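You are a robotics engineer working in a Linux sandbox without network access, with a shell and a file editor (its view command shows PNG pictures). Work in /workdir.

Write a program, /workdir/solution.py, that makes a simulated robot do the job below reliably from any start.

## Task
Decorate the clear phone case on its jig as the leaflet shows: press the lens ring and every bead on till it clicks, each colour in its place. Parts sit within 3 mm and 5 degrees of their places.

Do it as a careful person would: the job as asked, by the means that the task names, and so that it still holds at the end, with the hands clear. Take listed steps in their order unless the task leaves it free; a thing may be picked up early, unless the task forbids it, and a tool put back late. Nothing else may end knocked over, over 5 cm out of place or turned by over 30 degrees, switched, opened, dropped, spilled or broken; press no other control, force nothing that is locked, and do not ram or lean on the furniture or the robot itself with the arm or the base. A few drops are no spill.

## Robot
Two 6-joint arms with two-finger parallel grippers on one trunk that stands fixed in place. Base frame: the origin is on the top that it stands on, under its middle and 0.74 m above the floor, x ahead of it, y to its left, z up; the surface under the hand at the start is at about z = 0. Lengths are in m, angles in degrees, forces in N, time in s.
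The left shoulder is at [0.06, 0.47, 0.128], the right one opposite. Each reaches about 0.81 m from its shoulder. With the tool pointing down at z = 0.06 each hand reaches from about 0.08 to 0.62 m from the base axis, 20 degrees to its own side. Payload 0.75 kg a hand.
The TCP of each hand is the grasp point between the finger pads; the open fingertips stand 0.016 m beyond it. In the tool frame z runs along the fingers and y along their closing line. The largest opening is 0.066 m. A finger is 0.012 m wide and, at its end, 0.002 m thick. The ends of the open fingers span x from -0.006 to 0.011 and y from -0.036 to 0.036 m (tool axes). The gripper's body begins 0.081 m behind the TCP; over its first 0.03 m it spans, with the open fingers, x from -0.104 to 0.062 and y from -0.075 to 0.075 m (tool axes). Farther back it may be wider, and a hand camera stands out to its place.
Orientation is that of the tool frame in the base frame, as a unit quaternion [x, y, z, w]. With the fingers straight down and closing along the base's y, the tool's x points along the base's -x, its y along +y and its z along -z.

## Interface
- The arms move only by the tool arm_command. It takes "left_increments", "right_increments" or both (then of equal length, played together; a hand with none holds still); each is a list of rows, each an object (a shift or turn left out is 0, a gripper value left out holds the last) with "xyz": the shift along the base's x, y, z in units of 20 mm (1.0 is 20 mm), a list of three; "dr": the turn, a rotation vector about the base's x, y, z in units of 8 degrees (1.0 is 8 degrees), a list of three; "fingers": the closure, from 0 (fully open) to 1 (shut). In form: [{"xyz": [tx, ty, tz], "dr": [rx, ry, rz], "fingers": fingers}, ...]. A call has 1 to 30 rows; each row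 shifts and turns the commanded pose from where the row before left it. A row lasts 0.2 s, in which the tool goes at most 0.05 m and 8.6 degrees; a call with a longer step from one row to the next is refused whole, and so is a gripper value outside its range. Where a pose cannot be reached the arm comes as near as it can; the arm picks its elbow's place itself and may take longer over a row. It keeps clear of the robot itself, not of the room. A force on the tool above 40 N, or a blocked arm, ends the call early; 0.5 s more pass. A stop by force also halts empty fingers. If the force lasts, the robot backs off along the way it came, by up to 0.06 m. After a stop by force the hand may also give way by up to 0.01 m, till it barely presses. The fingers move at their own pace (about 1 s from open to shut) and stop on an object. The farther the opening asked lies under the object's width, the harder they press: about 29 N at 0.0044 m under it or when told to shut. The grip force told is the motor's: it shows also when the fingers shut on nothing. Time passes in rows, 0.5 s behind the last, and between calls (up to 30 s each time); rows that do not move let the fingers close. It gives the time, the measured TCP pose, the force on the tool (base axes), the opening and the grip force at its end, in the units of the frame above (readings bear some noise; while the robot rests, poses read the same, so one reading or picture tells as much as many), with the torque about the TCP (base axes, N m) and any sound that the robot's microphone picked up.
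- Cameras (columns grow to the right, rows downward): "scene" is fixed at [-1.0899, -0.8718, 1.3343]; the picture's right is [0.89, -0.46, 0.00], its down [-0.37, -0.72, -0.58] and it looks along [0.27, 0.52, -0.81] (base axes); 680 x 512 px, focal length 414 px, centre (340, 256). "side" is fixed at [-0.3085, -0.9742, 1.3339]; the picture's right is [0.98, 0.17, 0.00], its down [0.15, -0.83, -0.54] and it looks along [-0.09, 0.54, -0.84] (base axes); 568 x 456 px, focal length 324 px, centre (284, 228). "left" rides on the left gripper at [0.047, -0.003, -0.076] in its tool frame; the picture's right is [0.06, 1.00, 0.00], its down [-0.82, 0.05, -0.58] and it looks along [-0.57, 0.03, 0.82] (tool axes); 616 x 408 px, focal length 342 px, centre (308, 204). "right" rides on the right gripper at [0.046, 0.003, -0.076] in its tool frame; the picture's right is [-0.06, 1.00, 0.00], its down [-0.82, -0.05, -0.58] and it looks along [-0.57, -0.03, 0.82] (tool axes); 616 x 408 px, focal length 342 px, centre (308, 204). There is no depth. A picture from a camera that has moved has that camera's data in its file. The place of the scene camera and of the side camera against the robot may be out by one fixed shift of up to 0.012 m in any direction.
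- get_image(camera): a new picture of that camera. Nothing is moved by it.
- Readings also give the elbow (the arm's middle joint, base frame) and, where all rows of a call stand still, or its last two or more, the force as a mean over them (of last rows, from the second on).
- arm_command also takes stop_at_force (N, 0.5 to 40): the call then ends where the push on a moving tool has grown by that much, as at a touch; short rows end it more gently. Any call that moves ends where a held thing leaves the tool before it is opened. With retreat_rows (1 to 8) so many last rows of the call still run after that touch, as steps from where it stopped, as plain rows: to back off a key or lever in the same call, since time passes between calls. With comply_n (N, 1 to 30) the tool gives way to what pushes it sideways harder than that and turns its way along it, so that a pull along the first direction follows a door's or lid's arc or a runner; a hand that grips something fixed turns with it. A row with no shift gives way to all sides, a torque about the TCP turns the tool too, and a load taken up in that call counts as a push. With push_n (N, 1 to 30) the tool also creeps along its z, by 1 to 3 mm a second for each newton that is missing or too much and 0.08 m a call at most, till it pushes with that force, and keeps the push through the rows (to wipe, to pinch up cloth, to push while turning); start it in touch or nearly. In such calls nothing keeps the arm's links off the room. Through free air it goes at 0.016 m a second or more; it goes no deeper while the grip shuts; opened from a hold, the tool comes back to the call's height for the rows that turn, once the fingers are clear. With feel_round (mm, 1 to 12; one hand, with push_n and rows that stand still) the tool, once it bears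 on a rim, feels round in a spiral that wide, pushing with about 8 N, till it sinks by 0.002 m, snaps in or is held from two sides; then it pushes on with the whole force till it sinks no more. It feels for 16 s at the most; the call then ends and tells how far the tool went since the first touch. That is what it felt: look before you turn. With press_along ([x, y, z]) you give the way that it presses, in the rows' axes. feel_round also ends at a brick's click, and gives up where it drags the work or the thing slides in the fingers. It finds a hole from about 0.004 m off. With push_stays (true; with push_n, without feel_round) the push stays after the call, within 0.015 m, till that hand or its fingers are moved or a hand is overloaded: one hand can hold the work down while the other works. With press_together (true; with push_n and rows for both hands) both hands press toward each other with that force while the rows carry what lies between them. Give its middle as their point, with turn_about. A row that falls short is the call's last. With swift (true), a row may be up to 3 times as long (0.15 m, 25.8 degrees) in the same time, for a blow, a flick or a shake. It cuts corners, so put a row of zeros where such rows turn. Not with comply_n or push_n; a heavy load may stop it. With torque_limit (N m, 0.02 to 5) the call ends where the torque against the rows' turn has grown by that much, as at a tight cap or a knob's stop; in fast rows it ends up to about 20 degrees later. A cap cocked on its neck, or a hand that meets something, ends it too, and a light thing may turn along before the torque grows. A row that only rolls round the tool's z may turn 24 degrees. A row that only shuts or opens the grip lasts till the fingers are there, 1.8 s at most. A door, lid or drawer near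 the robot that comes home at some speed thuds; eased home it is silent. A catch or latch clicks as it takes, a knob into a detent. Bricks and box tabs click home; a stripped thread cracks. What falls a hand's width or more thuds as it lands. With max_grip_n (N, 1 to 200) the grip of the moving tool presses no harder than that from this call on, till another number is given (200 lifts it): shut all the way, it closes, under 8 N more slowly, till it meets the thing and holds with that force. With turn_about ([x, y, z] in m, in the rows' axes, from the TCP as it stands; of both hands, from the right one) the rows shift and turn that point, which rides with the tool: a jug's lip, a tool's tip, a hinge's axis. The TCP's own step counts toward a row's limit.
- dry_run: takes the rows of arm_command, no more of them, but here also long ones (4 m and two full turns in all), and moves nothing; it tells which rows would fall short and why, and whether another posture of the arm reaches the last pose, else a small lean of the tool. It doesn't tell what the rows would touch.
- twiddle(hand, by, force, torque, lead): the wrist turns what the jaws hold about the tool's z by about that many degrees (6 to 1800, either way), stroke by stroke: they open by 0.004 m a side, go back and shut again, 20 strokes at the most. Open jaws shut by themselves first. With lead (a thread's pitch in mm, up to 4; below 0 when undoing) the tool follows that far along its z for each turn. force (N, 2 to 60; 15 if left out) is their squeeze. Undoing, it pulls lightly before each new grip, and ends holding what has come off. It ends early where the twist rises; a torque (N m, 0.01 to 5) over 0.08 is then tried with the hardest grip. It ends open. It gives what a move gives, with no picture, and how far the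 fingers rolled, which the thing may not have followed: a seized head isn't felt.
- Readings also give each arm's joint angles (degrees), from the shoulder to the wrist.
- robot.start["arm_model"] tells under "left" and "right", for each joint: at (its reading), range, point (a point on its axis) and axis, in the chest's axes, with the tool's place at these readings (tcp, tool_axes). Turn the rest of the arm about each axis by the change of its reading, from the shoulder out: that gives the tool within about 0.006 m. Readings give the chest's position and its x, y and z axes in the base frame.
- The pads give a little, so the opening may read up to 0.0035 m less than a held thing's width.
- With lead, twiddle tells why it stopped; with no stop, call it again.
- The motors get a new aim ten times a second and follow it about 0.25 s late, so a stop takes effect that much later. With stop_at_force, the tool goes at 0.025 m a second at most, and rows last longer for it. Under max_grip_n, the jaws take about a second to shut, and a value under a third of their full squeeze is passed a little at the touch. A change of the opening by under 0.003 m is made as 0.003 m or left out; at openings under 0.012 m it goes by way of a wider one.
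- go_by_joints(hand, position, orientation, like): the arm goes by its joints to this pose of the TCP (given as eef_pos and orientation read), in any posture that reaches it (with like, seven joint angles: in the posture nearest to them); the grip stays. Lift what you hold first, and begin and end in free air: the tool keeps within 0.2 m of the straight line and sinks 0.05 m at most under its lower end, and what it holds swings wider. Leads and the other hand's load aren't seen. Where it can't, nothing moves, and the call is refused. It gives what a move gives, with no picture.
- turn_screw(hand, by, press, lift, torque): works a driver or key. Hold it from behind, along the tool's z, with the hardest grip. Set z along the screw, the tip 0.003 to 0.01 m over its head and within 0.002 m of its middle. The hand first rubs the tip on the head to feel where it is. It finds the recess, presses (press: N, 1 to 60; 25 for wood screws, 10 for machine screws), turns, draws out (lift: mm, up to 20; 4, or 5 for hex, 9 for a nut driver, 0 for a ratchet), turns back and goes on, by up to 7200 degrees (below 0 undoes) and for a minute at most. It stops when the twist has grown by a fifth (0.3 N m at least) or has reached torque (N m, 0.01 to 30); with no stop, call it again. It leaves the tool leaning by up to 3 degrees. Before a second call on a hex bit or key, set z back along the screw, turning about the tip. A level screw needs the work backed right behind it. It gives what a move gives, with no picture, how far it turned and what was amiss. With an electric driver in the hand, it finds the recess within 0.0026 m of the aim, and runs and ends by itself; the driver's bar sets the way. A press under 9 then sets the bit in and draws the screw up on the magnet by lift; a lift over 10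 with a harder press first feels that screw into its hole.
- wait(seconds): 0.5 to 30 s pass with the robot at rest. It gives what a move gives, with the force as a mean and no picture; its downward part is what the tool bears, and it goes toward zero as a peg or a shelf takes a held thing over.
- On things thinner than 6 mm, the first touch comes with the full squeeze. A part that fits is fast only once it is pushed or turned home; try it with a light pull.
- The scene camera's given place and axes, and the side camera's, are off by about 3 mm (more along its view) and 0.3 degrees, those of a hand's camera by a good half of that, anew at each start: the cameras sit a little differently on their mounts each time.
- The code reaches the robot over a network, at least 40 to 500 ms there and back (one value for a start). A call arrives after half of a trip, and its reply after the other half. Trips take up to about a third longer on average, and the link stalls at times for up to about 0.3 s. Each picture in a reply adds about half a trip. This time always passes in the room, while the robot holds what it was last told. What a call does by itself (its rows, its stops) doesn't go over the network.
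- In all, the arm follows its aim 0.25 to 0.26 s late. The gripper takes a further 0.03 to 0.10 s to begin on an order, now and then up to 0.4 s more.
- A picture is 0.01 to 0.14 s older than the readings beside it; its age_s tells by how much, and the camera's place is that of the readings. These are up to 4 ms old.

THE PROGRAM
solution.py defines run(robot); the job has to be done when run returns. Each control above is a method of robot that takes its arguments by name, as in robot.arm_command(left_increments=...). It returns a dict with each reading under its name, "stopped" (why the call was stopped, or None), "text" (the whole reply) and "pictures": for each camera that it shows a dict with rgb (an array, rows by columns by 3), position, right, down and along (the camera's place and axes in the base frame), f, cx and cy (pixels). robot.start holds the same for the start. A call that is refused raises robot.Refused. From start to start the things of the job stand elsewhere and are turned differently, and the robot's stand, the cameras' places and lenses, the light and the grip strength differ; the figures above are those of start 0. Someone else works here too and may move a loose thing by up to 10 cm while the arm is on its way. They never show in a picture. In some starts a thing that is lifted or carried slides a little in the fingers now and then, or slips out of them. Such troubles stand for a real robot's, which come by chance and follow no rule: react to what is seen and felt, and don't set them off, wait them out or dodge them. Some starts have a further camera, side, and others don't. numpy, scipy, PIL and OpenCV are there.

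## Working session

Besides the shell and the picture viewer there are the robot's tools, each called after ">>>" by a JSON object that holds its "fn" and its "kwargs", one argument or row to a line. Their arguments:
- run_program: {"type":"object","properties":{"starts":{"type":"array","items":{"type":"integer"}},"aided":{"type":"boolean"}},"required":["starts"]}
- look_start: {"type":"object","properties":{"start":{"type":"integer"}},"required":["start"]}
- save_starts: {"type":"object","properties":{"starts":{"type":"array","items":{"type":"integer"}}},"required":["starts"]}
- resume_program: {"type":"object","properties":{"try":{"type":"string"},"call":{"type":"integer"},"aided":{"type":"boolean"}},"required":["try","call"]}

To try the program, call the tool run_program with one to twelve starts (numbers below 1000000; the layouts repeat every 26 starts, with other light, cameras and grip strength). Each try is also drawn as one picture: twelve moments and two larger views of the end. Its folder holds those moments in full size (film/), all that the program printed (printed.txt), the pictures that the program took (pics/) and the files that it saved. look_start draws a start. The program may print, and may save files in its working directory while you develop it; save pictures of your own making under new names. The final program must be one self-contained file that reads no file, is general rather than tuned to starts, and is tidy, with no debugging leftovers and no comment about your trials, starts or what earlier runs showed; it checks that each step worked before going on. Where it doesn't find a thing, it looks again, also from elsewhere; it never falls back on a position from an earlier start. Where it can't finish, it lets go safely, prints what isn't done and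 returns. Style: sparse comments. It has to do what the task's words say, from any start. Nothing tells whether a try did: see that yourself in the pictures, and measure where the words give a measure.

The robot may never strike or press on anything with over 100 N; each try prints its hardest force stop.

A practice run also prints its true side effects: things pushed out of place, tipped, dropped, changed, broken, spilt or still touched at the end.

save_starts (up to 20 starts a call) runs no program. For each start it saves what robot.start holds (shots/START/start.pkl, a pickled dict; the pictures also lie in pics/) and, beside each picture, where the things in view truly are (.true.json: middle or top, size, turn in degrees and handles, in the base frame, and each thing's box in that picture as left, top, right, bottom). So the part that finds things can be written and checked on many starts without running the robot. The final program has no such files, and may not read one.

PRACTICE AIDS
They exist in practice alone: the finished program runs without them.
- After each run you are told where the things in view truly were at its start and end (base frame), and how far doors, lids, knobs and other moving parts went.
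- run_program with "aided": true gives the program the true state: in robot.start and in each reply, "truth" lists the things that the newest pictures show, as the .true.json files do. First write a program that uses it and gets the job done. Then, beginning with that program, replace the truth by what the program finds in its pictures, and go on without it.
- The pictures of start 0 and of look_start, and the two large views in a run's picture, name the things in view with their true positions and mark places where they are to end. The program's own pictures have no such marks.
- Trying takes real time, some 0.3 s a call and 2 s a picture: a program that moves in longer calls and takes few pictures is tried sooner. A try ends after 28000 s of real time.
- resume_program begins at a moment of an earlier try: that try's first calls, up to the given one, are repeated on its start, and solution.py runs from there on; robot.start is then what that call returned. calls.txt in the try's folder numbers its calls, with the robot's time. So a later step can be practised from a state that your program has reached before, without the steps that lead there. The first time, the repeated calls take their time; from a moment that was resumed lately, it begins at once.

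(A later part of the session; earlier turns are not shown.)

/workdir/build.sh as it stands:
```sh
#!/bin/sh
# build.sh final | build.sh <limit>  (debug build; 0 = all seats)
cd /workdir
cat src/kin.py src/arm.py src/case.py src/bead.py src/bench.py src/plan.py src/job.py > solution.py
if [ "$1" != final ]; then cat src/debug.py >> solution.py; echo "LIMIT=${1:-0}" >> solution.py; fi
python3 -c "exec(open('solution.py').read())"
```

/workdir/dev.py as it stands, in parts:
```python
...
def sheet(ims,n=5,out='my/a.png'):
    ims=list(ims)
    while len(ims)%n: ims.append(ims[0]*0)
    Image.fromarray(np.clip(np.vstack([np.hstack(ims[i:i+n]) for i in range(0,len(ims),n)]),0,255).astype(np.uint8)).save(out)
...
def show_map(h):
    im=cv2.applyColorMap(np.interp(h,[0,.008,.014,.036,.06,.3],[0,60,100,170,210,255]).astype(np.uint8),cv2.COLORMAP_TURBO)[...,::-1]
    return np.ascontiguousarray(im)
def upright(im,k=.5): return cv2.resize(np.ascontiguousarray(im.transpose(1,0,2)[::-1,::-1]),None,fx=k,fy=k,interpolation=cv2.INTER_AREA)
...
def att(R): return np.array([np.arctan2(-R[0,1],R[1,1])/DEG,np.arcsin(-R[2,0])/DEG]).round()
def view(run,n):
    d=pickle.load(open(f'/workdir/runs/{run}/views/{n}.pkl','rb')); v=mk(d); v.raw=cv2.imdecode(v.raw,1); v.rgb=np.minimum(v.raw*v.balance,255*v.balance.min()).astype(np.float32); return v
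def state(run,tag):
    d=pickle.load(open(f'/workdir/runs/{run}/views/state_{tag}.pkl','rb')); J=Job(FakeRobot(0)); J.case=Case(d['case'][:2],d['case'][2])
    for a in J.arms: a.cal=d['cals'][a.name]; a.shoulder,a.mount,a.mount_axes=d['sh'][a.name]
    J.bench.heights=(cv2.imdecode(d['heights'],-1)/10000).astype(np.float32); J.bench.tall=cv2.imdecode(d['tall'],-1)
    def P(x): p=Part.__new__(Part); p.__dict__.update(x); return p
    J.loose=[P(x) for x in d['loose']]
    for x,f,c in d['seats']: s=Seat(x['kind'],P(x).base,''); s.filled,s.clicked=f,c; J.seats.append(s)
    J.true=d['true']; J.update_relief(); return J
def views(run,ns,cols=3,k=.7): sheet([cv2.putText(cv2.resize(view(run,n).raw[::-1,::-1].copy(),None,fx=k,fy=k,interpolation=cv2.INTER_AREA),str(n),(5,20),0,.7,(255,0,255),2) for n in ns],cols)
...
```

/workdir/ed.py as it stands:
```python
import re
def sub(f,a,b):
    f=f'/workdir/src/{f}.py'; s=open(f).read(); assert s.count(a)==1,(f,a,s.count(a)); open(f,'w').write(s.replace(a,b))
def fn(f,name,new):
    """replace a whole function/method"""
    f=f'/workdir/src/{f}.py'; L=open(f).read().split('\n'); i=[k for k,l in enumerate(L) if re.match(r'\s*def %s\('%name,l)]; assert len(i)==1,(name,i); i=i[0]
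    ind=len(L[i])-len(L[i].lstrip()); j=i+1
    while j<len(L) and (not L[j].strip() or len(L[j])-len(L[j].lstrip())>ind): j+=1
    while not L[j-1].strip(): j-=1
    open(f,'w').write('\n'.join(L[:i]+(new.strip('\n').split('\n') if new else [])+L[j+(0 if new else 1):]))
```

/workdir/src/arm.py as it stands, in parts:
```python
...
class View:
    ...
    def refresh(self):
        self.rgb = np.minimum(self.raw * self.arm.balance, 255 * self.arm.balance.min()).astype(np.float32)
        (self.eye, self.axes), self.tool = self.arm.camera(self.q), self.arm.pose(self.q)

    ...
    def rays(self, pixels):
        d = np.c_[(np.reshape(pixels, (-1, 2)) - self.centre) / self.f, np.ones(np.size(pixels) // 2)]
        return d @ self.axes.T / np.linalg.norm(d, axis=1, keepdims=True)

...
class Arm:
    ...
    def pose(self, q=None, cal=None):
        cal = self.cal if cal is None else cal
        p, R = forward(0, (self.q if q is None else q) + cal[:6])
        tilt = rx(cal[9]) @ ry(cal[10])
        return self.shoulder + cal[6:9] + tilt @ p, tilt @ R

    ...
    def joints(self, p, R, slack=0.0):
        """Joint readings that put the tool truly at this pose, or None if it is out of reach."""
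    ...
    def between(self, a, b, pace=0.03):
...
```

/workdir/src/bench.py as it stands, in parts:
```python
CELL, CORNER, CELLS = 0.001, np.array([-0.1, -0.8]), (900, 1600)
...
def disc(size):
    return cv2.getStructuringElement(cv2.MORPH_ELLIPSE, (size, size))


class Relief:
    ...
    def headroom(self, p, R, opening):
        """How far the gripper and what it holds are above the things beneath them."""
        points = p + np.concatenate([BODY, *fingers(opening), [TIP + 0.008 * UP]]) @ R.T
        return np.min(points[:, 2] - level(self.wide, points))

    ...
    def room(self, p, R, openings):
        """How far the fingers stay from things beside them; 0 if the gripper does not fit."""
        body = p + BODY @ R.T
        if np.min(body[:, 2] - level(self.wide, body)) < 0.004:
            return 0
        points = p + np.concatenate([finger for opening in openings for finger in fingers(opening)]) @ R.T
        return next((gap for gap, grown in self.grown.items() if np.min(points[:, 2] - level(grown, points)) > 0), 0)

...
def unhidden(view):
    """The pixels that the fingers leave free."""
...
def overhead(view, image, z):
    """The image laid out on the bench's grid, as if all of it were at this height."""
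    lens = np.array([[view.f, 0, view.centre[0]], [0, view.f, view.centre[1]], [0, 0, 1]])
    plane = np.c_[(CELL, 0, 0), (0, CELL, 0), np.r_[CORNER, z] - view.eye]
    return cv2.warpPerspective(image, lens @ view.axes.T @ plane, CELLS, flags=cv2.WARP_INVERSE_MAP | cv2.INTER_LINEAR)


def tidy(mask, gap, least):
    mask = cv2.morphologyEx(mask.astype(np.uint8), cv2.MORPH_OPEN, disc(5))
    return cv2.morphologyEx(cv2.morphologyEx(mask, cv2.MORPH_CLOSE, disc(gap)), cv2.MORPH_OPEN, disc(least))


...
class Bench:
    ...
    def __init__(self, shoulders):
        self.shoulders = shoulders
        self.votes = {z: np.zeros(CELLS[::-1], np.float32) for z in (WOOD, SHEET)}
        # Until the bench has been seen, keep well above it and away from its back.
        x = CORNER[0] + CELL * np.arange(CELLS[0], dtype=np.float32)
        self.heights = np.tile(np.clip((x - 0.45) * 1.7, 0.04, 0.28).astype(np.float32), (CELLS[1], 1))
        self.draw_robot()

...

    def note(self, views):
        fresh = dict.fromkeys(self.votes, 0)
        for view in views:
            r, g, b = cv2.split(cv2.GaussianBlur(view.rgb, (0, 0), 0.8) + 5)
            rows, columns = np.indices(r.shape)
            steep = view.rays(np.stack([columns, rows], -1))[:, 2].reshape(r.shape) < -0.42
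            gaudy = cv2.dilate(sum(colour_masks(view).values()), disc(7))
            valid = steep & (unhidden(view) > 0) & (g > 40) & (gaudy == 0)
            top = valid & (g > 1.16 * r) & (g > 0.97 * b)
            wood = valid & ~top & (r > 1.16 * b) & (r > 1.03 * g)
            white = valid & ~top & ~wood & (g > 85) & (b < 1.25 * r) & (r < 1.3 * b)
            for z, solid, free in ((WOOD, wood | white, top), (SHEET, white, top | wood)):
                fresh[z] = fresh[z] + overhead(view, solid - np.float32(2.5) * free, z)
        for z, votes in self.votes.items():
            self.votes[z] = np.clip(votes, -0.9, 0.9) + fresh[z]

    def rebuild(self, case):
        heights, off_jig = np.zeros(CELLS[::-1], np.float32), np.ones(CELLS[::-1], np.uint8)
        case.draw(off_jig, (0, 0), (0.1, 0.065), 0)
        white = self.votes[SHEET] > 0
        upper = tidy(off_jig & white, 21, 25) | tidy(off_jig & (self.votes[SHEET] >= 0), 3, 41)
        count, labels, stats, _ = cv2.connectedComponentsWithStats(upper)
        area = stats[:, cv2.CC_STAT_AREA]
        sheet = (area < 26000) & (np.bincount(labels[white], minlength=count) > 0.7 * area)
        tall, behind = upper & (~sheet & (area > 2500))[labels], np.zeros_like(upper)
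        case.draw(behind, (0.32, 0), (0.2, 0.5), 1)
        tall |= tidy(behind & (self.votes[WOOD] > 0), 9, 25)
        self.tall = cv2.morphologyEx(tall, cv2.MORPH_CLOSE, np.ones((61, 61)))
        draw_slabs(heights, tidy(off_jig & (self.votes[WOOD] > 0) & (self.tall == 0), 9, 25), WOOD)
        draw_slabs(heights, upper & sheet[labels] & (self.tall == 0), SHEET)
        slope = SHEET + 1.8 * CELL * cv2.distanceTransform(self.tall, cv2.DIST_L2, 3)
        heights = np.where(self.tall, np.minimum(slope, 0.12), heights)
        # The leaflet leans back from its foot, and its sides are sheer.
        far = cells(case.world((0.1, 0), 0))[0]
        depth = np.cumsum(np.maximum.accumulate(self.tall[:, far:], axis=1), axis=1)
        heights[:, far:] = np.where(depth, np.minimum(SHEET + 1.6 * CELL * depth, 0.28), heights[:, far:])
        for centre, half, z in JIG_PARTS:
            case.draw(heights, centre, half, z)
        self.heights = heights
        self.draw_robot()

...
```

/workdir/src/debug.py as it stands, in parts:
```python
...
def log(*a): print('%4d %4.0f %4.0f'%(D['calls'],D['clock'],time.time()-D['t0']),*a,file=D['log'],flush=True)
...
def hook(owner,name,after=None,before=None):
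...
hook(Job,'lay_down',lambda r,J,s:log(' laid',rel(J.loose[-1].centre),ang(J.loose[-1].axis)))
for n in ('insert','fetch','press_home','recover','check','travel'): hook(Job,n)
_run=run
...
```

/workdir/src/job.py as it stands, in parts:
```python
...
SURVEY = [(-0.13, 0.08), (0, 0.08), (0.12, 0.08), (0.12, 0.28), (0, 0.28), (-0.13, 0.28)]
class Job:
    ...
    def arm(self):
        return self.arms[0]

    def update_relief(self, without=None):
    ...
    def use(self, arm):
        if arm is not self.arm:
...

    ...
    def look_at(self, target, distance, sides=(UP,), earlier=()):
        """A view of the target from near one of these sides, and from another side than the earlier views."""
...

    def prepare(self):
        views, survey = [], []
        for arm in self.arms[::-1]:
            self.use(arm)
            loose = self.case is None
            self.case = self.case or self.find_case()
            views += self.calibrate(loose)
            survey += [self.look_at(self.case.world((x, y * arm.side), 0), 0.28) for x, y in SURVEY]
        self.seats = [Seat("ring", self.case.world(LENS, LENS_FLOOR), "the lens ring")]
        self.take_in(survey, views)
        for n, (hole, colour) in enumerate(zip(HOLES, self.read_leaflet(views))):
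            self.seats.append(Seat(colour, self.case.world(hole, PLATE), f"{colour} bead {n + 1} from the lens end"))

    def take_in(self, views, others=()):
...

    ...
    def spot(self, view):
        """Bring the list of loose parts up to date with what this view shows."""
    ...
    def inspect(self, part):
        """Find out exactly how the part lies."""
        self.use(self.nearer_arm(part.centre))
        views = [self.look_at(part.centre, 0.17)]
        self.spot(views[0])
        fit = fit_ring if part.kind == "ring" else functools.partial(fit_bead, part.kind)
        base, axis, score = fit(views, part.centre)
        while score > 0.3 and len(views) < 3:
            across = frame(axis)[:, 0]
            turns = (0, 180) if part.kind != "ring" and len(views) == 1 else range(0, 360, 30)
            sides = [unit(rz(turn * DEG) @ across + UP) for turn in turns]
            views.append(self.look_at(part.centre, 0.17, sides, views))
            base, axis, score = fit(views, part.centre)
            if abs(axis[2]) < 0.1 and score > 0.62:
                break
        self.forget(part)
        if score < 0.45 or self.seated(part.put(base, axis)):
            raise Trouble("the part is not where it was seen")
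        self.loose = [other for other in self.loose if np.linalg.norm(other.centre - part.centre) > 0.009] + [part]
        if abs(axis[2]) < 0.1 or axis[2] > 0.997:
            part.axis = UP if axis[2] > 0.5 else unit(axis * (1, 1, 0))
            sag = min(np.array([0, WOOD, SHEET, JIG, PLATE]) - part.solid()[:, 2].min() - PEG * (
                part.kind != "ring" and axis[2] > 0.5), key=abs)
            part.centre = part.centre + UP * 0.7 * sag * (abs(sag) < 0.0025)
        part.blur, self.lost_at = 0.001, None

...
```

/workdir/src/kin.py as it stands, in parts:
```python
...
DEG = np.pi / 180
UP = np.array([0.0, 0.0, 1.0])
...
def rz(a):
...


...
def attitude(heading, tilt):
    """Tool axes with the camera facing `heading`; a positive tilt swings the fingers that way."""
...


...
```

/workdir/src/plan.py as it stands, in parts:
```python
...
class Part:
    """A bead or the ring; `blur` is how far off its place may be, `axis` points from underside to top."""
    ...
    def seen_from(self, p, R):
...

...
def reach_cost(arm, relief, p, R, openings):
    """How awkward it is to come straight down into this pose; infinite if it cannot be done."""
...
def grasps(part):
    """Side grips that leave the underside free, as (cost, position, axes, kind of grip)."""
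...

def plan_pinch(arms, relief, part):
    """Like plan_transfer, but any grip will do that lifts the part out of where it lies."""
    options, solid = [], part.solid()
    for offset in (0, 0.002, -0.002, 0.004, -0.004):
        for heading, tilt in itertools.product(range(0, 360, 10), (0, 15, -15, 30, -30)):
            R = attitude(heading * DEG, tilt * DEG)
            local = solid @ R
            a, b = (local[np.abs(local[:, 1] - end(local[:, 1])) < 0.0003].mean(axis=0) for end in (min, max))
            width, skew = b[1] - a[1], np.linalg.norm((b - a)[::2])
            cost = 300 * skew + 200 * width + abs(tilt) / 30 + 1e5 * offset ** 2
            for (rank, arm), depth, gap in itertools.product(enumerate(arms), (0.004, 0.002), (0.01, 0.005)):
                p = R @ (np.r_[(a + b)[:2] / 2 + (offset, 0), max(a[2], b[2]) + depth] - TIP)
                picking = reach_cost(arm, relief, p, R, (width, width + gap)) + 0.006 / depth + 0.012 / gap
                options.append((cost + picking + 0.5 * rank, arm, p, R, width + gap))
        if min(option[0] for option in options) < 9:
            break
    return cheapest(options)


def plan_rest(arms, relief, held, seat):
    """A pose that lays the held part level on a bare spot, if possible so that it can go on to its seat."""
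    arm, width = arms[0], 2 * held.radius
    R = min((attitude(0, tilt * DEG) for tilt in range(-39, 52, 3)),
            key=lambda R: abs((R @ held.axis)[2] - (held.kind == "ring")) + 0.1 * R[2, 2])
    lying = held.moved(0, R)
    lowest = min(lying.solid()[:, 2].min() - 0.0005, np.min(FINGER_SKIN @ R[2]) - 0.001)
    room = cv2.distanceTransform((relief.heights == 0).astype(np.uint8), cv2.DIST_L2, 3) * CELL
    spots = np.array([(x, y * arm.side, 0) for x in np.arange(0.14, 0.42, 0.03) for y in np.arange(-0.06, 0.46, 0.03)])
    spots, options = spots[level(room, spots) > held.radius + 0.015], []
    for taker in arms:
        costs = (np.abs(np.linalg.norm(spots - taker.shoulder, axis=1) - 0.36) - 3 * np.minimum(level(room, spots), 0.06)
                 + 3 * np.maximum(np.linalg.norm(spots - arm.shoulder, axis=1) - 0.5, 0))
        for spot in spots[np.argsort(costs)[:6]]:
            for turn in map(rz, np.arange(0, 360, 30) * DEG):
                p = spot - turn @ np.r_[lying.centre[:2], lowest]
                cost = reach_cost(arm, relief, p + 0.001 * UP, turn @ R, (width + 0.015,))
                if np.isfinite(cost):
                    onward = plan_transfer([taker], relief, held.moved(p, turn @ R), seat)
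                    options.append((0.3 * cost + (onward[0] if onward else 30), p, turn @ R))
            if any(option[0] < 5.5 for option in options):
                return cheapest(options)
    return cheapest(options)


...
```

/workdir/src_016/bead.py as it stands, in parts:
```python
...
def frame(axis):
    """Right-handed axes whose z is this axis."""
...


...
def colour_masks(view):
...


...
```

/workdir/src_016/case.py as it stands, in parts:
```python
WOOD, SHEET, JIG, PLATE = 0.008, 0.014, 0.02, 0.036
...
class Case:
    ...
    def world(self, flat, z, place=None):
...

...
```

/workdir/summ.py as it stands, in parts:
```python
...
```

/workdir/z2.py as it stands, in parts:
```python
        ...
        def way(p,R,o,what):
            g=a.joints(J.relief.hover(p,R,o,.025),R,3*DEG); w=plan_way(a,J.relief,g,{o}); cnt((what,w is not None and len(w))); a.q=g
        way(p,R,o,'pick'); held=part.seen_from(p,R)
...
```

```bash
cd /workdir && cat > z1.py <<'E'
from ed import *
sub('plan','''def plan_pinch(''','''def levelled(kind, axis):
    """(cost, axes) of the tool that bring a held part nearest to how it should lie: a bead on its side, the ring flat."""
    tilts = np.arange(-39, 52, 3) * DEG
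    costs = np.abs(axis[0] * np.sin(tilts) + axis[2] * np.cos(tilts) + (kind == "ring")) + 0.05 * tilts ** 2
    return costs.min(), attitude(0, tilts[costs.argmin()])


def plan_pinch(''')
sub('plan','abs(tilt) / 30 + 1e5 * offset ** 2','abs(tilt) / 30 + 1e5 * offset ** 2 + 3 * levelled(part.kind, part.axis @ R)[0]')
sub('plan','''    arm, width = arms[0], 2 * held.radius
    R = min((attitude(0, tilt * DEG) for tilt in range(-39, 52, 3)),
            key=lambda R: abs((R @ held.axis)[2] - (held.kind == "ring")) + 0.1 * R[2, 2])
''','''    arm, width, R = arms[0], 2 * held.radius, levelled(held.kind, held.axis)[1]
''')
E
python3 z1.py; sed -i "s/cnt((what,w is not None and len(w))); a.q=g/cnt((what,w is not None and len(w))); w is None and print(run,tag,a.q\/DEG,g\/DEG,J.relief.headroom(*a.pose(g),o),J.relief.headroom(*a.pose(),o)); a.q=g/" z2.py; python3 z2.py; cat > z3.py <<'E'
from dev import *
J=state('016_start5',77); a=J.arms[0]; part=J.loose[-1]; J.update_relief(part); seat=[s for s in J.seats if not s.filled][0]; print(seat.home.base)
b=Part('green',np.array([.3,.33,.0067]),axis=np.array([0,-1.,0])); done=set()
for c,p,R,g in grasps(b):
    if g in done or g[1]>.002: continue
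    done.add(g); h=b.seen_from(p,R); out=[]
    for heading in np.arange(-120, 61, 15) * DEG:
        R = rz(heading) @ frame(h.axis).T; R=rz(heading-att(R)[0]*DEG)@R; p = seat.home.base - R @ h.base+.001*UP
        out.append('%3s%4d%4.1f'%('-' if a.joints(p,R) is None else '^' if a.joints(p+.06*UP,R) is None else int(J.relief.room(p,R,(.0134,.0154))*1000),J.relief.headroom(p,R,.0154)*1000,reach_cost(a,J.relief,p,R,(.0134,.0154))))
    print(g[0],'|'.join(out))
E
python3 z3.py
```

```text
016_start0 97 pinch 8.6 rest 3.5 67.0 90.0 [ 0.17 -0.15  0.02] 0.8s
016_start2 105 [-86.2    9.47 126.43  51.15  58.54  54.5 ] [ -82.39   49.96   52.57   47.49   86.56 -103.95] 0.022712117886260333 0.02200000000000009
016_start2 204 pinch 10.8 rest 3.4 44.0 62.0 [0.14 0.15 0.02] 0.2s
016_start12 112 pinch 8.8 rest 30.2 144.0 125.0 [0.33 0.26 0.01] 0.1s
016_start5 77 pinch 8.4 rest 6.9 90.0 90.0 [0.17 0.15 0.02] 2.6s
016_start5 85 pinch 9.2 rest 3.5 106.0 91.0 [ 0.35 -0.3   0.02] 0.6s
{('pick', 2): 64, ('seat', 2): 5, ('seat', 4): 25, ('pick', 3): 20, ('seat', 3): 25, ('rest', 2): 16, ('rest', 3): 14, ('pick', 4): 4, ('rest', 4): 2, ('seat', False): 1} 58.57466387748718
[0.35 0.05 0.04]
36   0 -14 inf|  0 -14 inf|  0 -14 inf|  0 -14 inf|  - -14 inf|  - -13 inf|  0 -12 inf|  0 -11 inf|  0 -11 inf|  0 -11 inf|  0 -12 inf|  0 -13 inf|  0 -14 inf
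48   0 -12 inf|  0 -12 inf|  0 -12 inf|  - -12 inf|  - -12 inf|  - -11 inf|  0 -11 inf|  0 -11 inf|  0 -11 inf|  0 -11 inf|  0 -11 inf|  0 -11 inf|  - -12 inf
54   0 -11 inf|  0 -11 inf|  0 -11 inf|  ^ -11 inf|  - -11 inf|  - -11 inf|  0 -11 inf|  0 -11 inf|  0 -11 inf|  0 -11 inf|  0 -11 inf|  0 -11 inf|  - -11 inf
60   0 -11 inf|  0 -11 inf|  0 -11 inf|  0 -11 inf|  - -11 inf|  0 -11 inf|  0 -11 inf|  0 -11 inf|  0 -11 inf|  0 -11 inf|  0 -11 inf|  0 -11 inf|  - -11 inf
66   0 -11 inf|  0 -11 inf|  0 -11 inf|  0 -11 inf|  - -11 inf|  - -11 inf|  0 -11 inf|  0 -11 inf|  0 -11 inf|  0 -11 inf|  0 -12 inf|  0 -12 inf|  - -11 inf
-50   - -11 inf|  - -12 inf|  - -12 inf|  - -12 inf|  - -12 inf|  - -16 inf|  - -50 inf|  - -67 inf|  - -69 inf|  0 -69 inf|  0 -46 inf|  0 -12 inf|  0 -12 inf
-45   - -12 inf|  - -13 inf|  - -13 inf|  - -13 inf|  - -13 inf|  - -13 inf|  - -32 inf|  - -48 inf|  - -49 inf|  0 -49 inf|  0 -29 inf|  0 -13 inf|  0 -13 inf
-40   ^ -13 inf|  - -14 inf|  - -14 inf|  - -14 inf|  - -14 inf|  - -14 inf|  - -14 inf|  - -27 inf|  ^ -27 inf|  0 -29 inf|  0 -14 inf|  0 -14 inf|  0 -14 inf
```

```bash
cd /workdir && cat > z3.py <<'E'
from dev import *
J=state('016_start2',105); a=J.arms[0]; part=J.loose[-1]; J.update_relief(part)
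q0=np.array([-86.2,9.47,126.43,51.15,58.54,54.5])*DEG; g=np.array([-82.39,49.96,52.57,47.49,86.56,-103.95])*DEG
for q in (q0,g):
    p,R=a.pose(q); print(p,att(R))
    for u in [a.joints(p + rise * UP, R, 3 * DEG) for rise in (0.025, 0.05, 0.1)]+[np.r_[q[0], np.multiply(posture, DEG), q[5]] for posture in ((3, 105, 0, 72), (-20, 115, 0, 85))]:
        print(None if u is None else np.array([J.relief.headroom(*a.pose(x),.0126)*1000 for x in a.between(q,u,.018)]).astype(int))
E
python3 z3.py
```

```text
[0.21 0.17 0.05] [-174.  -42.]
[34 47]
[38 55 72]
[ 38  55  72  89 105 122]
[  30   33   44   48   52 -853 -867 -854 -840 -825 -809 -791 -773]
[ 31  46  63  72  81  89  98 107 116 126 135 146 157 157 158]
[ 0.27 -0.05  0.08] [15. 48.]
[35 47]
[36 53 72]
[ 31  48  65  82  98 122]
[-775 -771 -758 -756 -745 -746 -735 -725 -716 -707 -699 -678 -789  104  106  109]
[-771 -764 -747 -741 -726 -723 -709 -696 -683 -659 -647 -624 -614 -591  171  174  177  179  180  181  181  164]
```

```bash
cd /workdir && cat > z3.py <<'E'
from dev import *
ims=[]
for run in ('016_start12','016_start5','016_start4','016_start1'):
    J=state(run,0); h0=J.bench.heights.copy(); A={a.name:a for a in J.arms}
    tags=sorted(int(f.split('_')[-1][:-4]) for f in glob.glob(f'runs/{run}/views/state_*'))[1:]
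    def V(n):
        v=view(run,n); v.arm=A[v.name]; v.arm.balance=bal[v.name]; v.refresh(); return v
    bal={}
    for n in range(1,tags[0]): v=view(run,n); bal[v.name]=v.balance
    J.bench.note([V(n) for n in range(2,tags[0]-2)]); J.bench.rebuild(J.case); h1=J.bench.heights.copy(); d=[]; worst=h1; t0=time.time()
    for t in tags[:24]:
        J.bench.note([V(t-1),V(t)]); J.bench.rebuild(J.case); h=J.bench.heights; n=int(np.sum((np.abs(h-h1)>.003)&(h1<.04))); 
        if n>max(d,default=0): worst=h.copy()
        d.append(n)
    print(run,d,(time.time()-t0)/len(d))
    ims+=[upright(show_map(x[350:1250,150:650]),.5) for x in (h1,worst,h)]
sheet(ims,3)
E
python3 z3.py
```

```text
016_start12 [2331, 4101, 4976, 4881, 5610, 5131, 6008, 7868, 6752, 7320, 7507, 7630, 11659, 15270, 20221, 21250, 21357, 20984, 21401, 21468, 21051, 22350, 22350, 21468] 0.5709879398345947
016_start5 [2580, 2304, 5517, 5299, 4613, 9683, 9694, 11180, 12448, 15640, 14747, 14955, 15421, 16350] 0.4692301409585135
016_start4 [5728, 6823, 6843, 6577, 8388, 8388, 8788, 8933, 10014, 10166, 12790, 12417, 14337, 14395, 14383, 15936, 16716, 19050, 19053, 19053, 20735, 20138, 21446, 21274] 0.4713136553764343
016_start1 [1423, 1328, 1320, 1202, 1827, 6461, 8130, 8966, 9406, 11026, 15837, 19575, 20404, 20539, 19994, 21177, 20365, 20819, 23300, 24936, 24819, 26184, 24984, 24610] 0.4802350004514058
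```

View /workdir/my/a.png

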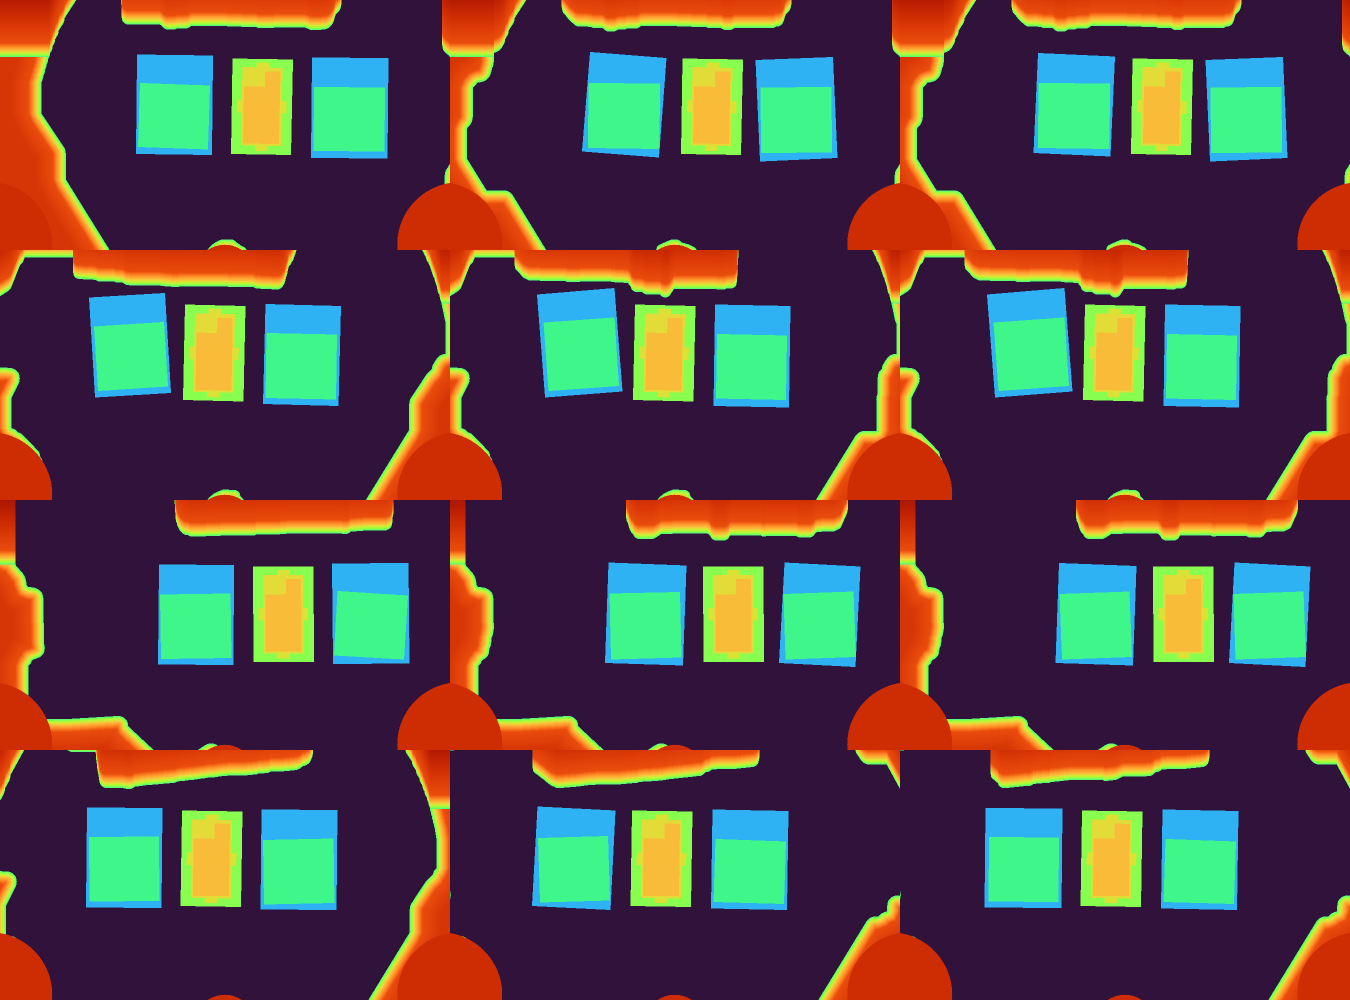

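```bash
cd /workdir && cat > z1.py <<'E'
from ed import *
fn('bench','note','''
    def note(self, views):
        self.votes = np.clip(self.votes, -0.9, 0.9) + sum(map(evidence, views))

    def outdated(self, view):
        """Whether the view shows bare bench where the map has a board."""
        bare = (evidence(view)[0] < -2) & (self.heights > 0) & (self.heights < JIG - 0.001) & (self.tall == 0)
        return cv2.erode(bare.astype(np.uint8), disc(5)).sum() > 80
''')
sub('bench','''def tidy(''','''def evidence(view):
    """Votes for and against something solid at the heights of a board's wood and of its white sheet."""
    r, g, b = cv2.split(cv2.GaussianBlur(view.rgb, (0, 0), 0.8) + 5)
    rows, columns = np.indices(r.shape)
    steep = view.rays(np.stack([columns, rows], -1))[:, 2].reshape(r.shape) < -0.42
    gaudy = cv2.dilate(sum(colour_masks(view).values()), disc(7))
    valid = steep & (unhidden(view) > 0) & (g > 40) & (gaudy == 0)
    top = valid & (g > 1.16 * r) & (g > 0.97 * b)
    wood = valid & ~top & (r > 1.16 * b) & (r > 1.03 * g)
    white = valid & ~top & ~wood & (g > 85) & (b < 1.25 * r) & (r < 1.3 * b)
    return np.array([overhead(view, solid - np.float32(2.5) * free, z)
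                     for z, solid, free in ((WOOD, wood | white, top), (SHEET, white, top | wood))])


def tidy(''')
sub('bench','self.votes = {z: np.zeros(CELLS[::-1], np.float32) for z in (WOOD, SHEET)}','self.votes = np.zeros((2, *CELLS[::-1]), np.float32)')
sub('bench','''        white = self.votes[SHEET] > 0
''','''        solid, white = self.votes > 0
''')
sub('bench','(self.votes[SHEET] >= 0)','(self.votes[1] >= 0)')
sub('bench','behind & (self.votes[WOOD] > 0)','behind & solid')
sub('bench','off_jig & (self.votes[WOOD] > 0)','off_jig & solid')
sub('job','''            survey += [self.look_at(self.case.world((x, y * arm.side), 0), 0.28) for x, y in SURVEY]
''','''            survey += self.survey()
''')
sub('job','''    def prepare(self''','''    def survey(self):
        return [self.look_at(self.case.world((x, y * self.arm.side), 0), 0.28) for x, y in SURVEY]

    def prepare(self''')
sub('job','''        self.spot(views[0])
        fit =''','''        self.spot(views[0])
        if self.bench.outdated(views[0]):
            self.use(max(self.arms, key=lambda arm: arm.side * (part.centre[1] - self.case.place[1])))
            self.take_in(self.survey())
        fit =''')
sub('debug',"for n in ('insert'","hook(Bench,'outdated',lambda r,b,v:r and log('  OUTDATED False v%d'%v.n))\nfor n in ('insert'")
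E
python3 z1.py; ./build.sh 0; cat > z3.py <<'E'
from dev import *
for run in ('016_start12','016_start5','016_start4','016_start1','016_start0','016_start2'):
    J=state(run,0); tags=sorted(int(f.split('_')[-1][:-4]) for f in glob.glob(f'runs/{run}/views/state_*'))[1:]; out=[]
    for t in tags[:22]:
        v=view(run,t-1); b=J.bench; bare = (evidence(v)[0] < -2) & (b.heights > 0) & (b.heights < JIG - 0.001) & (b.tall == 0)
        out.append(int(cv2.erode(bare.astype(np.uint8), disc(5)).sum()))
    print(run,out)
E
python3 z3.py
```

```text
016_start12 [0, 0, 0, 0, 21, 0, 0, 240, 0, 0, 109, 0, 0, 0, 0, 0, 0, 0, 0, 0, 0, 0]
016_start5 [0, 0, 0, 0, 0, 0, 0, 0, 0, 0, 0, 0, 0, 0]
016_start4 [0, 0, 0, 0, 0, 0, 0, 0, 19, 0, 0, 0, 0, 0, 0, 1, 0, 0, 0, 0, 0, 0]
016_start1 [0, 0, 0, 0, 0, 0, 0, 0, 0, 0, 0, 0, 0, 0, 0, 0, 0, 0, 0, 0, 0, 0]
016_start0 [0, 0, 0, 0, 0, 0, 0, 0, 0, 0, 0, 0, 0, 0, 0, 0, 0, 0, 0, 0, 0, 0]
016_start2 [0, 0, 0, 0, 0, 0, 0, 0, 0, 0, 0, 0, 0, 0, 0, 0, 0, 0, 0, 0, 0, 0]
```

>>> {"fn": "run_program", "kwargs": {
  "starts": [3,5,12,6],
  "aided": true
}}

```text
start 3: the program ran to its end; ended at 1263 s after 640 calls; force stops 0; side effects: none; picture: runs/022_start3/film.png
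truly, at the start (base frame, m): lens ring middle [0.417, -0.204, 0.013], turned -97.0 degrees; purple bead middle [0.432, -0.276, 0.015], turned -169.0 degrees; green bead middle [0.422, -0.316, 0.007], turned -10.0 degrees; blue bead middle [0.431, -0.143, 0.015], turned -168.0 degrees; red bead middle [0.388, 0.059, 0.007], turned 100.0 degrees; green bead middle [0.427, 0.164, 0.015], turned -109.0 degrees; yellow bead middle [0.362, -0.099, 0.007], turned 58.0 degrees; yellow bead middle [0.407, 0.116, 0.015], turned 55.0 degrees; red bead middle [0.421, 0.223, 0.015], turned -83.0 degrees; left bead board middle [0.328, 0.155, 0.007], turned -90.0 degrees; right bead board middle [0.346, -0.195, 0.007], turned -97.0 degrees; bead phone case middle [0.328, -0.02, 0.029], turned -90.0 degrees; case jig middle [0.328, -0.02, 0.015], turned -90.0 degrees; bead case leaflet middle [0.579, 0.009, 0.133], turned -87.0 degrees
truly, at the end (base frame, m): lens ring middle [0.386, 0.0, 0.036], turned 64.0 degrees; yellow bead middle [0.358, 0.005, 0.041], turned -150.0 degrees; green bead middle [0.311, -0.045, 0.041], turned 76.0 degrees; red bead middle [0.299, -0.02, 0.041], turned 105.0 degrees; green bead middle [0.358, -0.045, 0.041], turned 119.0 degrees; yellow bead middle [0.335, -0.045, 0.041], turned -112.0 degrees; blue bead middle [0.323, -0.02, 0.041], turned 60.0 degrees; yellow bead middle [0.288, -0.045, 0.041], turned 110.0 degrees; green bead middle [0.288, 0.005, 0.041], turned 104.0 degrees; red bead middle [0.346, -0.02, 0.041], turned -40.0 degrees; green bead middle [0.264, -0.045, 0.041], turned 45.0 degrees; yellow bead middle [0.311, 0.005, 0.041], turned -143.0 degrees; yellow bead middle [0.276, -0.02, 0.041], turned 52.0 degrees; red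 bead middle [0.264, 0.005, 0.041], turned 120.0 degrees; green bead middle [0.335, 0.005, 0.041], turned 119.0 degrees; denim shorts middle [0.297, 0.564, 0.033], its own corners (two of the hem, then the upper outer ends) [[0.287, 0.518, 0.001], [0.417, 0.527, 0.001], [0.415, 0.632, 0.006], [0.267, 0.657, 0.002]], the middle of its top edge [0.373, 0.584, 0.001], 18% lying open
The ring and all beads have clicked into their places.

start 5: the program ran to its end; ended at 1500 s after 673 calls; force stops 0; side effects: none; picture: runs/022_start5/film.png
truly, at the start (base frame, m): lens ring middle [0.4, -0.145, 0.013], turned -90.0 degrees; green bead middle [0.398, -0.191, 0.015], turned 25.0 degrees; green bead middle [0.274, -0.045, 0.007], turned -121.0 degrees; green bead middle [0.433, 0.123, 0.007], turned -87.0 degrees; red bead middle [0.406, 0.102, 0.007], turned 25.0 degrees; green bead middle [0.366, 0.289, 0.007], turned 3.0 degrees; yellow bead middle [0.376, -0.097, 0.016], turned 85.0 degrees; yellow bead middle [0.413, 0.158, 0.015], turned -41.0 degrees; red bead middle [0.424, 0.195, 0.015], turned 125.0 degrees; green bead middle [0.388, 0.222, 0.015], turned -148.0 degrees; right bead board middle [0.328, -0.145, 0.007], turned -90.0 degrees; bead phone case middle [0.328, 0.03, 0.029], turned -90.0 degrees; case jig middle [0.328, 0.03, 0.015], turned -90.0 degrees; left bead board middle [0.34, 0.198, 0.007], turned -85.0 degrees; bead case leaflet middle [0.564, 0.102, 0.133], turned -91.0 degrees
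truly, at the end (base frame, m): lens ring middle [0.386, 0.049, 0.036], turned -74.0 degrees; yellow bead middle [0.358, 0.055, 0.041], turned 91.0 degrees; green bead middle [0.358, 0.005, 0.041], turned 77.0 degrees; red bead middle [0.3, 0.03, 0.041], turned 121.0 degrees; green bead middle [0.288, 0.055, 0.041], turned -18.0 degrees; yellow bead middle [0.335, 0.005, 0.041], turned 106.0 degrees; blue bead middle [0.323, 0.03, 0.042], turned -30.0 degrees; yellow bead middle [0.276, 0.03, 0.041], turned 121.0 degrees; green bead middle [0.264, 0.005, 0.041], turned -167.0 degrees; red bead middle [0.347, 0.03, 0.041], turned 151.0 degrees; green bead middle [0.335, 0.055, 0.041], turned 0.0 degrees; yellow bead middle [0.311, 0.055, 0.041], turned 91.0 degrees; yellow bead middle [0.288, 0.005, 0.041], turned 62.0 degrees; red bead middle [0.264, 0.055, 0.041], turned -91.0 degrees; green bead middle [0.311, 0.005, 0.041], turned 106.0 degrees; denim shorts middle [0.297, 0.614, 0.033], its own corners (two of the hem, then the upper outer ends) [[0.287, 0.568, 0.001], [0.417, 0.577, 0.001], [0.415, 0.682, 0.006], [0.267, 0.707, 0.002]], the middle of its top edge [0.373, 0.634, 0.001], 18% lying open
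purple bead 1 from the lens end: there is no free way for the arm
purple bead 1 from the lens end: there is no free way for the arm
purple bead 1 from the lens end: there is no free way for the arm
purple bead 1 from the lens end: there is no free way for the arm
purple bead 1 from the lens end: there is no free way for the arm
purple bead 1 from the lens end: there is no free way for the arm
purple bead 1 from the lens end: there is no free way for the arm
purple bead 1 from the lens end: there is no free way for the arm
purple bead 1 from the lens end: there is no free way for the arm
green bead 9 from the lens end: there is no free way for the arm
green bead 9 from the lens end: the fingers cannot get at the part
green bead 11 from the lens end: the fingers cannot get at the part
green bead 11 from the lens end: there is no free way for the arm
green bead 15 from the lens end: the part is not where it was seen
The ring and all beads have clicked into their places.

start 12: the program ran to its end; ended at 1410 s after 744 calls; force stops 0; side effects: none; picture: runs/022_start12/film.png
truly, at the start (base frame, m): lens ring middle [0.388, -0.237, 0.013], turned -75.0 degrees; purple bead middle [0.331, -0.154, 0.007], turned 105.0 degrees; yellow bead middle [0.412, -0.185, 0.015], turned 53.0 degrees; green bead middle [0.423, -0.284, 0.015], turned -99.0 degrees; blue bead middle [0.381, -0.145, 0.007], turned 98.0 degrees; green bead middle [0.305, 0.105, 0.019], turned -90.0 degrees; red bead middle [0.415, 0.132, 0.015], turned 7.0 degrees; green bead middle [0.387, 0.145, 0.015], turned -77.0 degrees; red bead middle [0.401, 0.057, 0.015], turned 135.0 degrees; green bead middle [0.381, 0.192, 0.009], turned 167.0 degrees; bead phone case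 middle [0.328, -0.07, 0.029], turned -90.0 degrees; left bead board middle [0.328, 0.105, 0.007], turned -90.0 degrees; right bead board middle [0.328, -0.245, 0.007], turned -90.0 degrees; case jig middle [0.328, -0.07, 0.015], turned -90.0 degrees; bead case leaflet middle [0.586, 0.003, 0.133], turned -89.0 degrees; lens board middle [0.098, 0.085, -0.136], turned -90.0 degrees
truly, at the end (base frame, m): lens ring middle [0.386, -0.05, 0.036], turned 90.0 degrees; purple bead middle [0.384, -0.095, 0.041], turned -171.0 degrees; yellow bead middle [0.311, -0.045, 0.041], turned 46.0 degrees; green bead middle [0.311, -0.095, 0.041], turned 76.0 degrees; red bead middle [0.346, -0.07, 0.041], turned -29.0 degrees; green bead middle [0.358, -0.095, 0.041], turned 45.0 degrees; yellow bead middle [0.276, -0.07, 0.041], turned 89.0 degrees; blue bead middle [0.323, -0.07, 0.041], turned -157.0 degrees; yellow bead middle [0.335, -0.095, 0.041], turned 76.0 degrees; green bead middle [0.288, -0.045, 0.041], turned -105.0 degrees; red bead middle [0.264, -0.045, 0.041], turned 3.0 degrees; green bead middle [0.264, -0.095, 0.041], turned 71.0 degrees; yellow bead middle [0.358, -0.045, 0.041], turned 119.0 degrees; yellow bead middle [0.288, -0.095, 0.041], turned -177.0 degrees; red bead middle [0.299, -0.07, 0.041], turned 91.0 degrees; green bead middle [0.335, -0.045, 0.041], turned -126.0 degrees
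truly, parts that move: brown carton left bottom flap turns from 90 (shut) to 0 (open) degrees: 0 at the start, 0 to 0 on the way, 0 at the end; brown carton back bottom flap turns from 90 (shut) to 0 (open) degrees: 0 at the start, 0 to 0 on the way, 0 at the end; brown carton front bottom flap turns from 90 (shut) to 0 (open) degrees: 0 at the start, 0 to 0 on the way, 0 at the end
red bead 4 from the lens end: the part is not where it was seen
yellow bead 6 from the lens end: there is no free way for the arm
The ring and all beads have clicked into their places.

start 6: the program ran to its end; ended at 1358 s after 673 calls; force stops 0; side effects: none; picture: runs/022_start6/film.png
truly, at the start (base frame, m): lens ring middle [0.426, -0.236, 0.013], turned -161.0 degrees; yellow bead middle [0.313, -0.144, 0.007], turned 58.0 degrees; green bead middle [0.378, -0.34, 0.007], turned 65.0 degrees; green bead middle [0.381, -0.191, 0.015], turned 139.0 degrees; red bead middle [0.414, 0.06, 0.015], turned 156.0 degrees; green bead middle [0.301, 0.187, 0.008], turned 111.0 degrees; yellow bead middle [0.413, 0.101, 0.015], turned 3.0 degrees; red bead middle [0.414, 0.147, 0.015], turned -173.0 degrees; green bead middle [0.384, 0.147, 0.015], turned -49.0 degrees; left bead board middle [0.328, 0.105, 0.007], turned -90.0 degrees; bead phone case middle [0.328, -0.07, 0.029], turned -90.0 degrees; case jig middle [0.328, -0.07, 0.015], turned -90.0 degrees; right bead board middle [0.328, -0.245, 0.007], turned -90.0 degrees; bead case leaflet middle [0.564, -0.118, 0.133], turned -89.0 degrees
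truly, at the end (base frame, m): lens ring middle [0.385, -0.05, 0.036], turned 19.0 degrees; yellow bead middle [0.311, -0.045, 0.041], turned -134.0 degrees; green bead middle [0.358, -0.095, 0.041], turned 20.0 degrees; red bead middle [0.264, -0.045, 0.041], turned 106.0 degrees; green bead middle [0.311, -0.095, 0.041], turned 60.0 degrees; yellow bead middle [0.335, -0.095, 0.041], turned 75.0 degrees; blue bead middle [0.323, -0.07, 0.041], turned -105.0 degrees; yellow bead middle [0.288, -0.095, 0.041], turned 74.0 degrees; green bead middle [0.287, -0.045, 0.041], turned -105.0 degrees; red bead middle [0.299, -0.07, 0.041], turned 90.0 degrees; green bead middle [0.334, -0.045, 0.041], turned 162.0 degrees; yellow bead middle [0.358, -0.045, 0.041], turned 62.0 degrees; yellow bead middle [0.276, -0.07, 0.041], turned 90.0 degrees; red bead middle [0.346, -0.07, 0.041], turned 90.0 degrees; green bead middle [0.264, -0.095, 0.041], turned 75.0 degrees; denim shorts middle [0.297, 0.514, 0.033], its own corners (two of the hem, then the upper outer ends) [[0.287, 0.468, 0.001], [0.417, 0.477, 0.001], [0.415, 0.582, 0.006], [0.267, 0.607, 0.002]], the middle of its top edge [0.373, 0.534, 0.001], 18% lying open
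truly, parts that move: brown carton left bottom flap turns from 90 (shut) to 0 (open) degrees: 0 at the start, 0 to 0 on the way, 0 at the end; brown carton front bottom flap turns from 90 (shut) to 0 (open) degrees: 0 at the start, 0 to 0 on the way, 0 at the end; brown carton back bottom flap turns from 90 (shut) to 0 (open) degrees: 0 at the start, 0 to 0 on the way, 0 at the end
red bead 4 from the lens end: there is no free way for the arm
The ring and all beads have clicked into their places.
```

```bash
cd /workdir && python3 summ.py 022
```

```text
# 022_start12  744 1410 1532 END ++++++++++++++++ | pinch 9 picks 27 wiggles 17 presses 20
 157 282 304 sits purple bead 1 from the lens end False v48 0.78 [0.5 0. 3.3] 3
 272 491 540 TROUBLE inspect the part is not where it was seen v67:0.93/87 v68:0.47/97 v69:0.34/87 v69 0.20 [ 0. -0.7 6.5]
 274 496 545 search v70-70 [[89, 200, 14], [74, 126, 14], [-189, 107, 6]]
 371 696 749 TROUBLE travel there is no free way for the arm v86:0.83/86 v87:0.69/92 v87 0.49 [ 0.6 -0.6 3. ]
# 022_start3  640 1263 1422 END ++++++++++++++++ | pinch 5 picks 21 wiggles 17 presses 21
# 022_start5  673 1500 1593 END ++++++++++++++++ | pinch 18 picks 34 wiggles 21 presses 16
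 98 196 206 TROUBLE travel there is no free way for the arm v38:0.88/88 v39:0.86/89 v39 0.37 [0.7 0.1 3.3]
 102 206 217 TROUBLE travel there is no free way for the arm v40:0.92/89 v41:0.76/89 v41 0.35 [-0.7 0.1 3. ]
 329 729 775 ! None ['heard: pop']
 384 856 904 TROUBLE fetch the fingers cannot get at the part v96:0.88/87 v97:0.64/92 v97 0.32 [-0.5 -0.1 2.8]
 452 1007 1074 TROUBLE fetch the fingers cannot get at the part v109:0.64/90 v110:0.47/93 v111:0.51/92 v111 0.25 [ 0.7 -0.1 3.8]
 594 1332 1417 TROUBLE inspect the part is not where it was seen v136:0.00/90 v136 0.00 [0. 0. 0.]
 642 1428 1516 sits purple bead 1 from the lens end False v147 0.00 [0. 0. 0.] 0
    {'TROUBLEtravelthereisnofreewayforthearmv:': 11}
# 022_start6  673 1358 1446 END ++++++++++++++++ | pinch 9 picks 26 wiggles 16 presses 18
 223 425 461 TROUBLE travel there is no free way for the arm v56:0.95/87 v57:0.85/88 v57 0.36 [ 0. -0.8 3. ]
```

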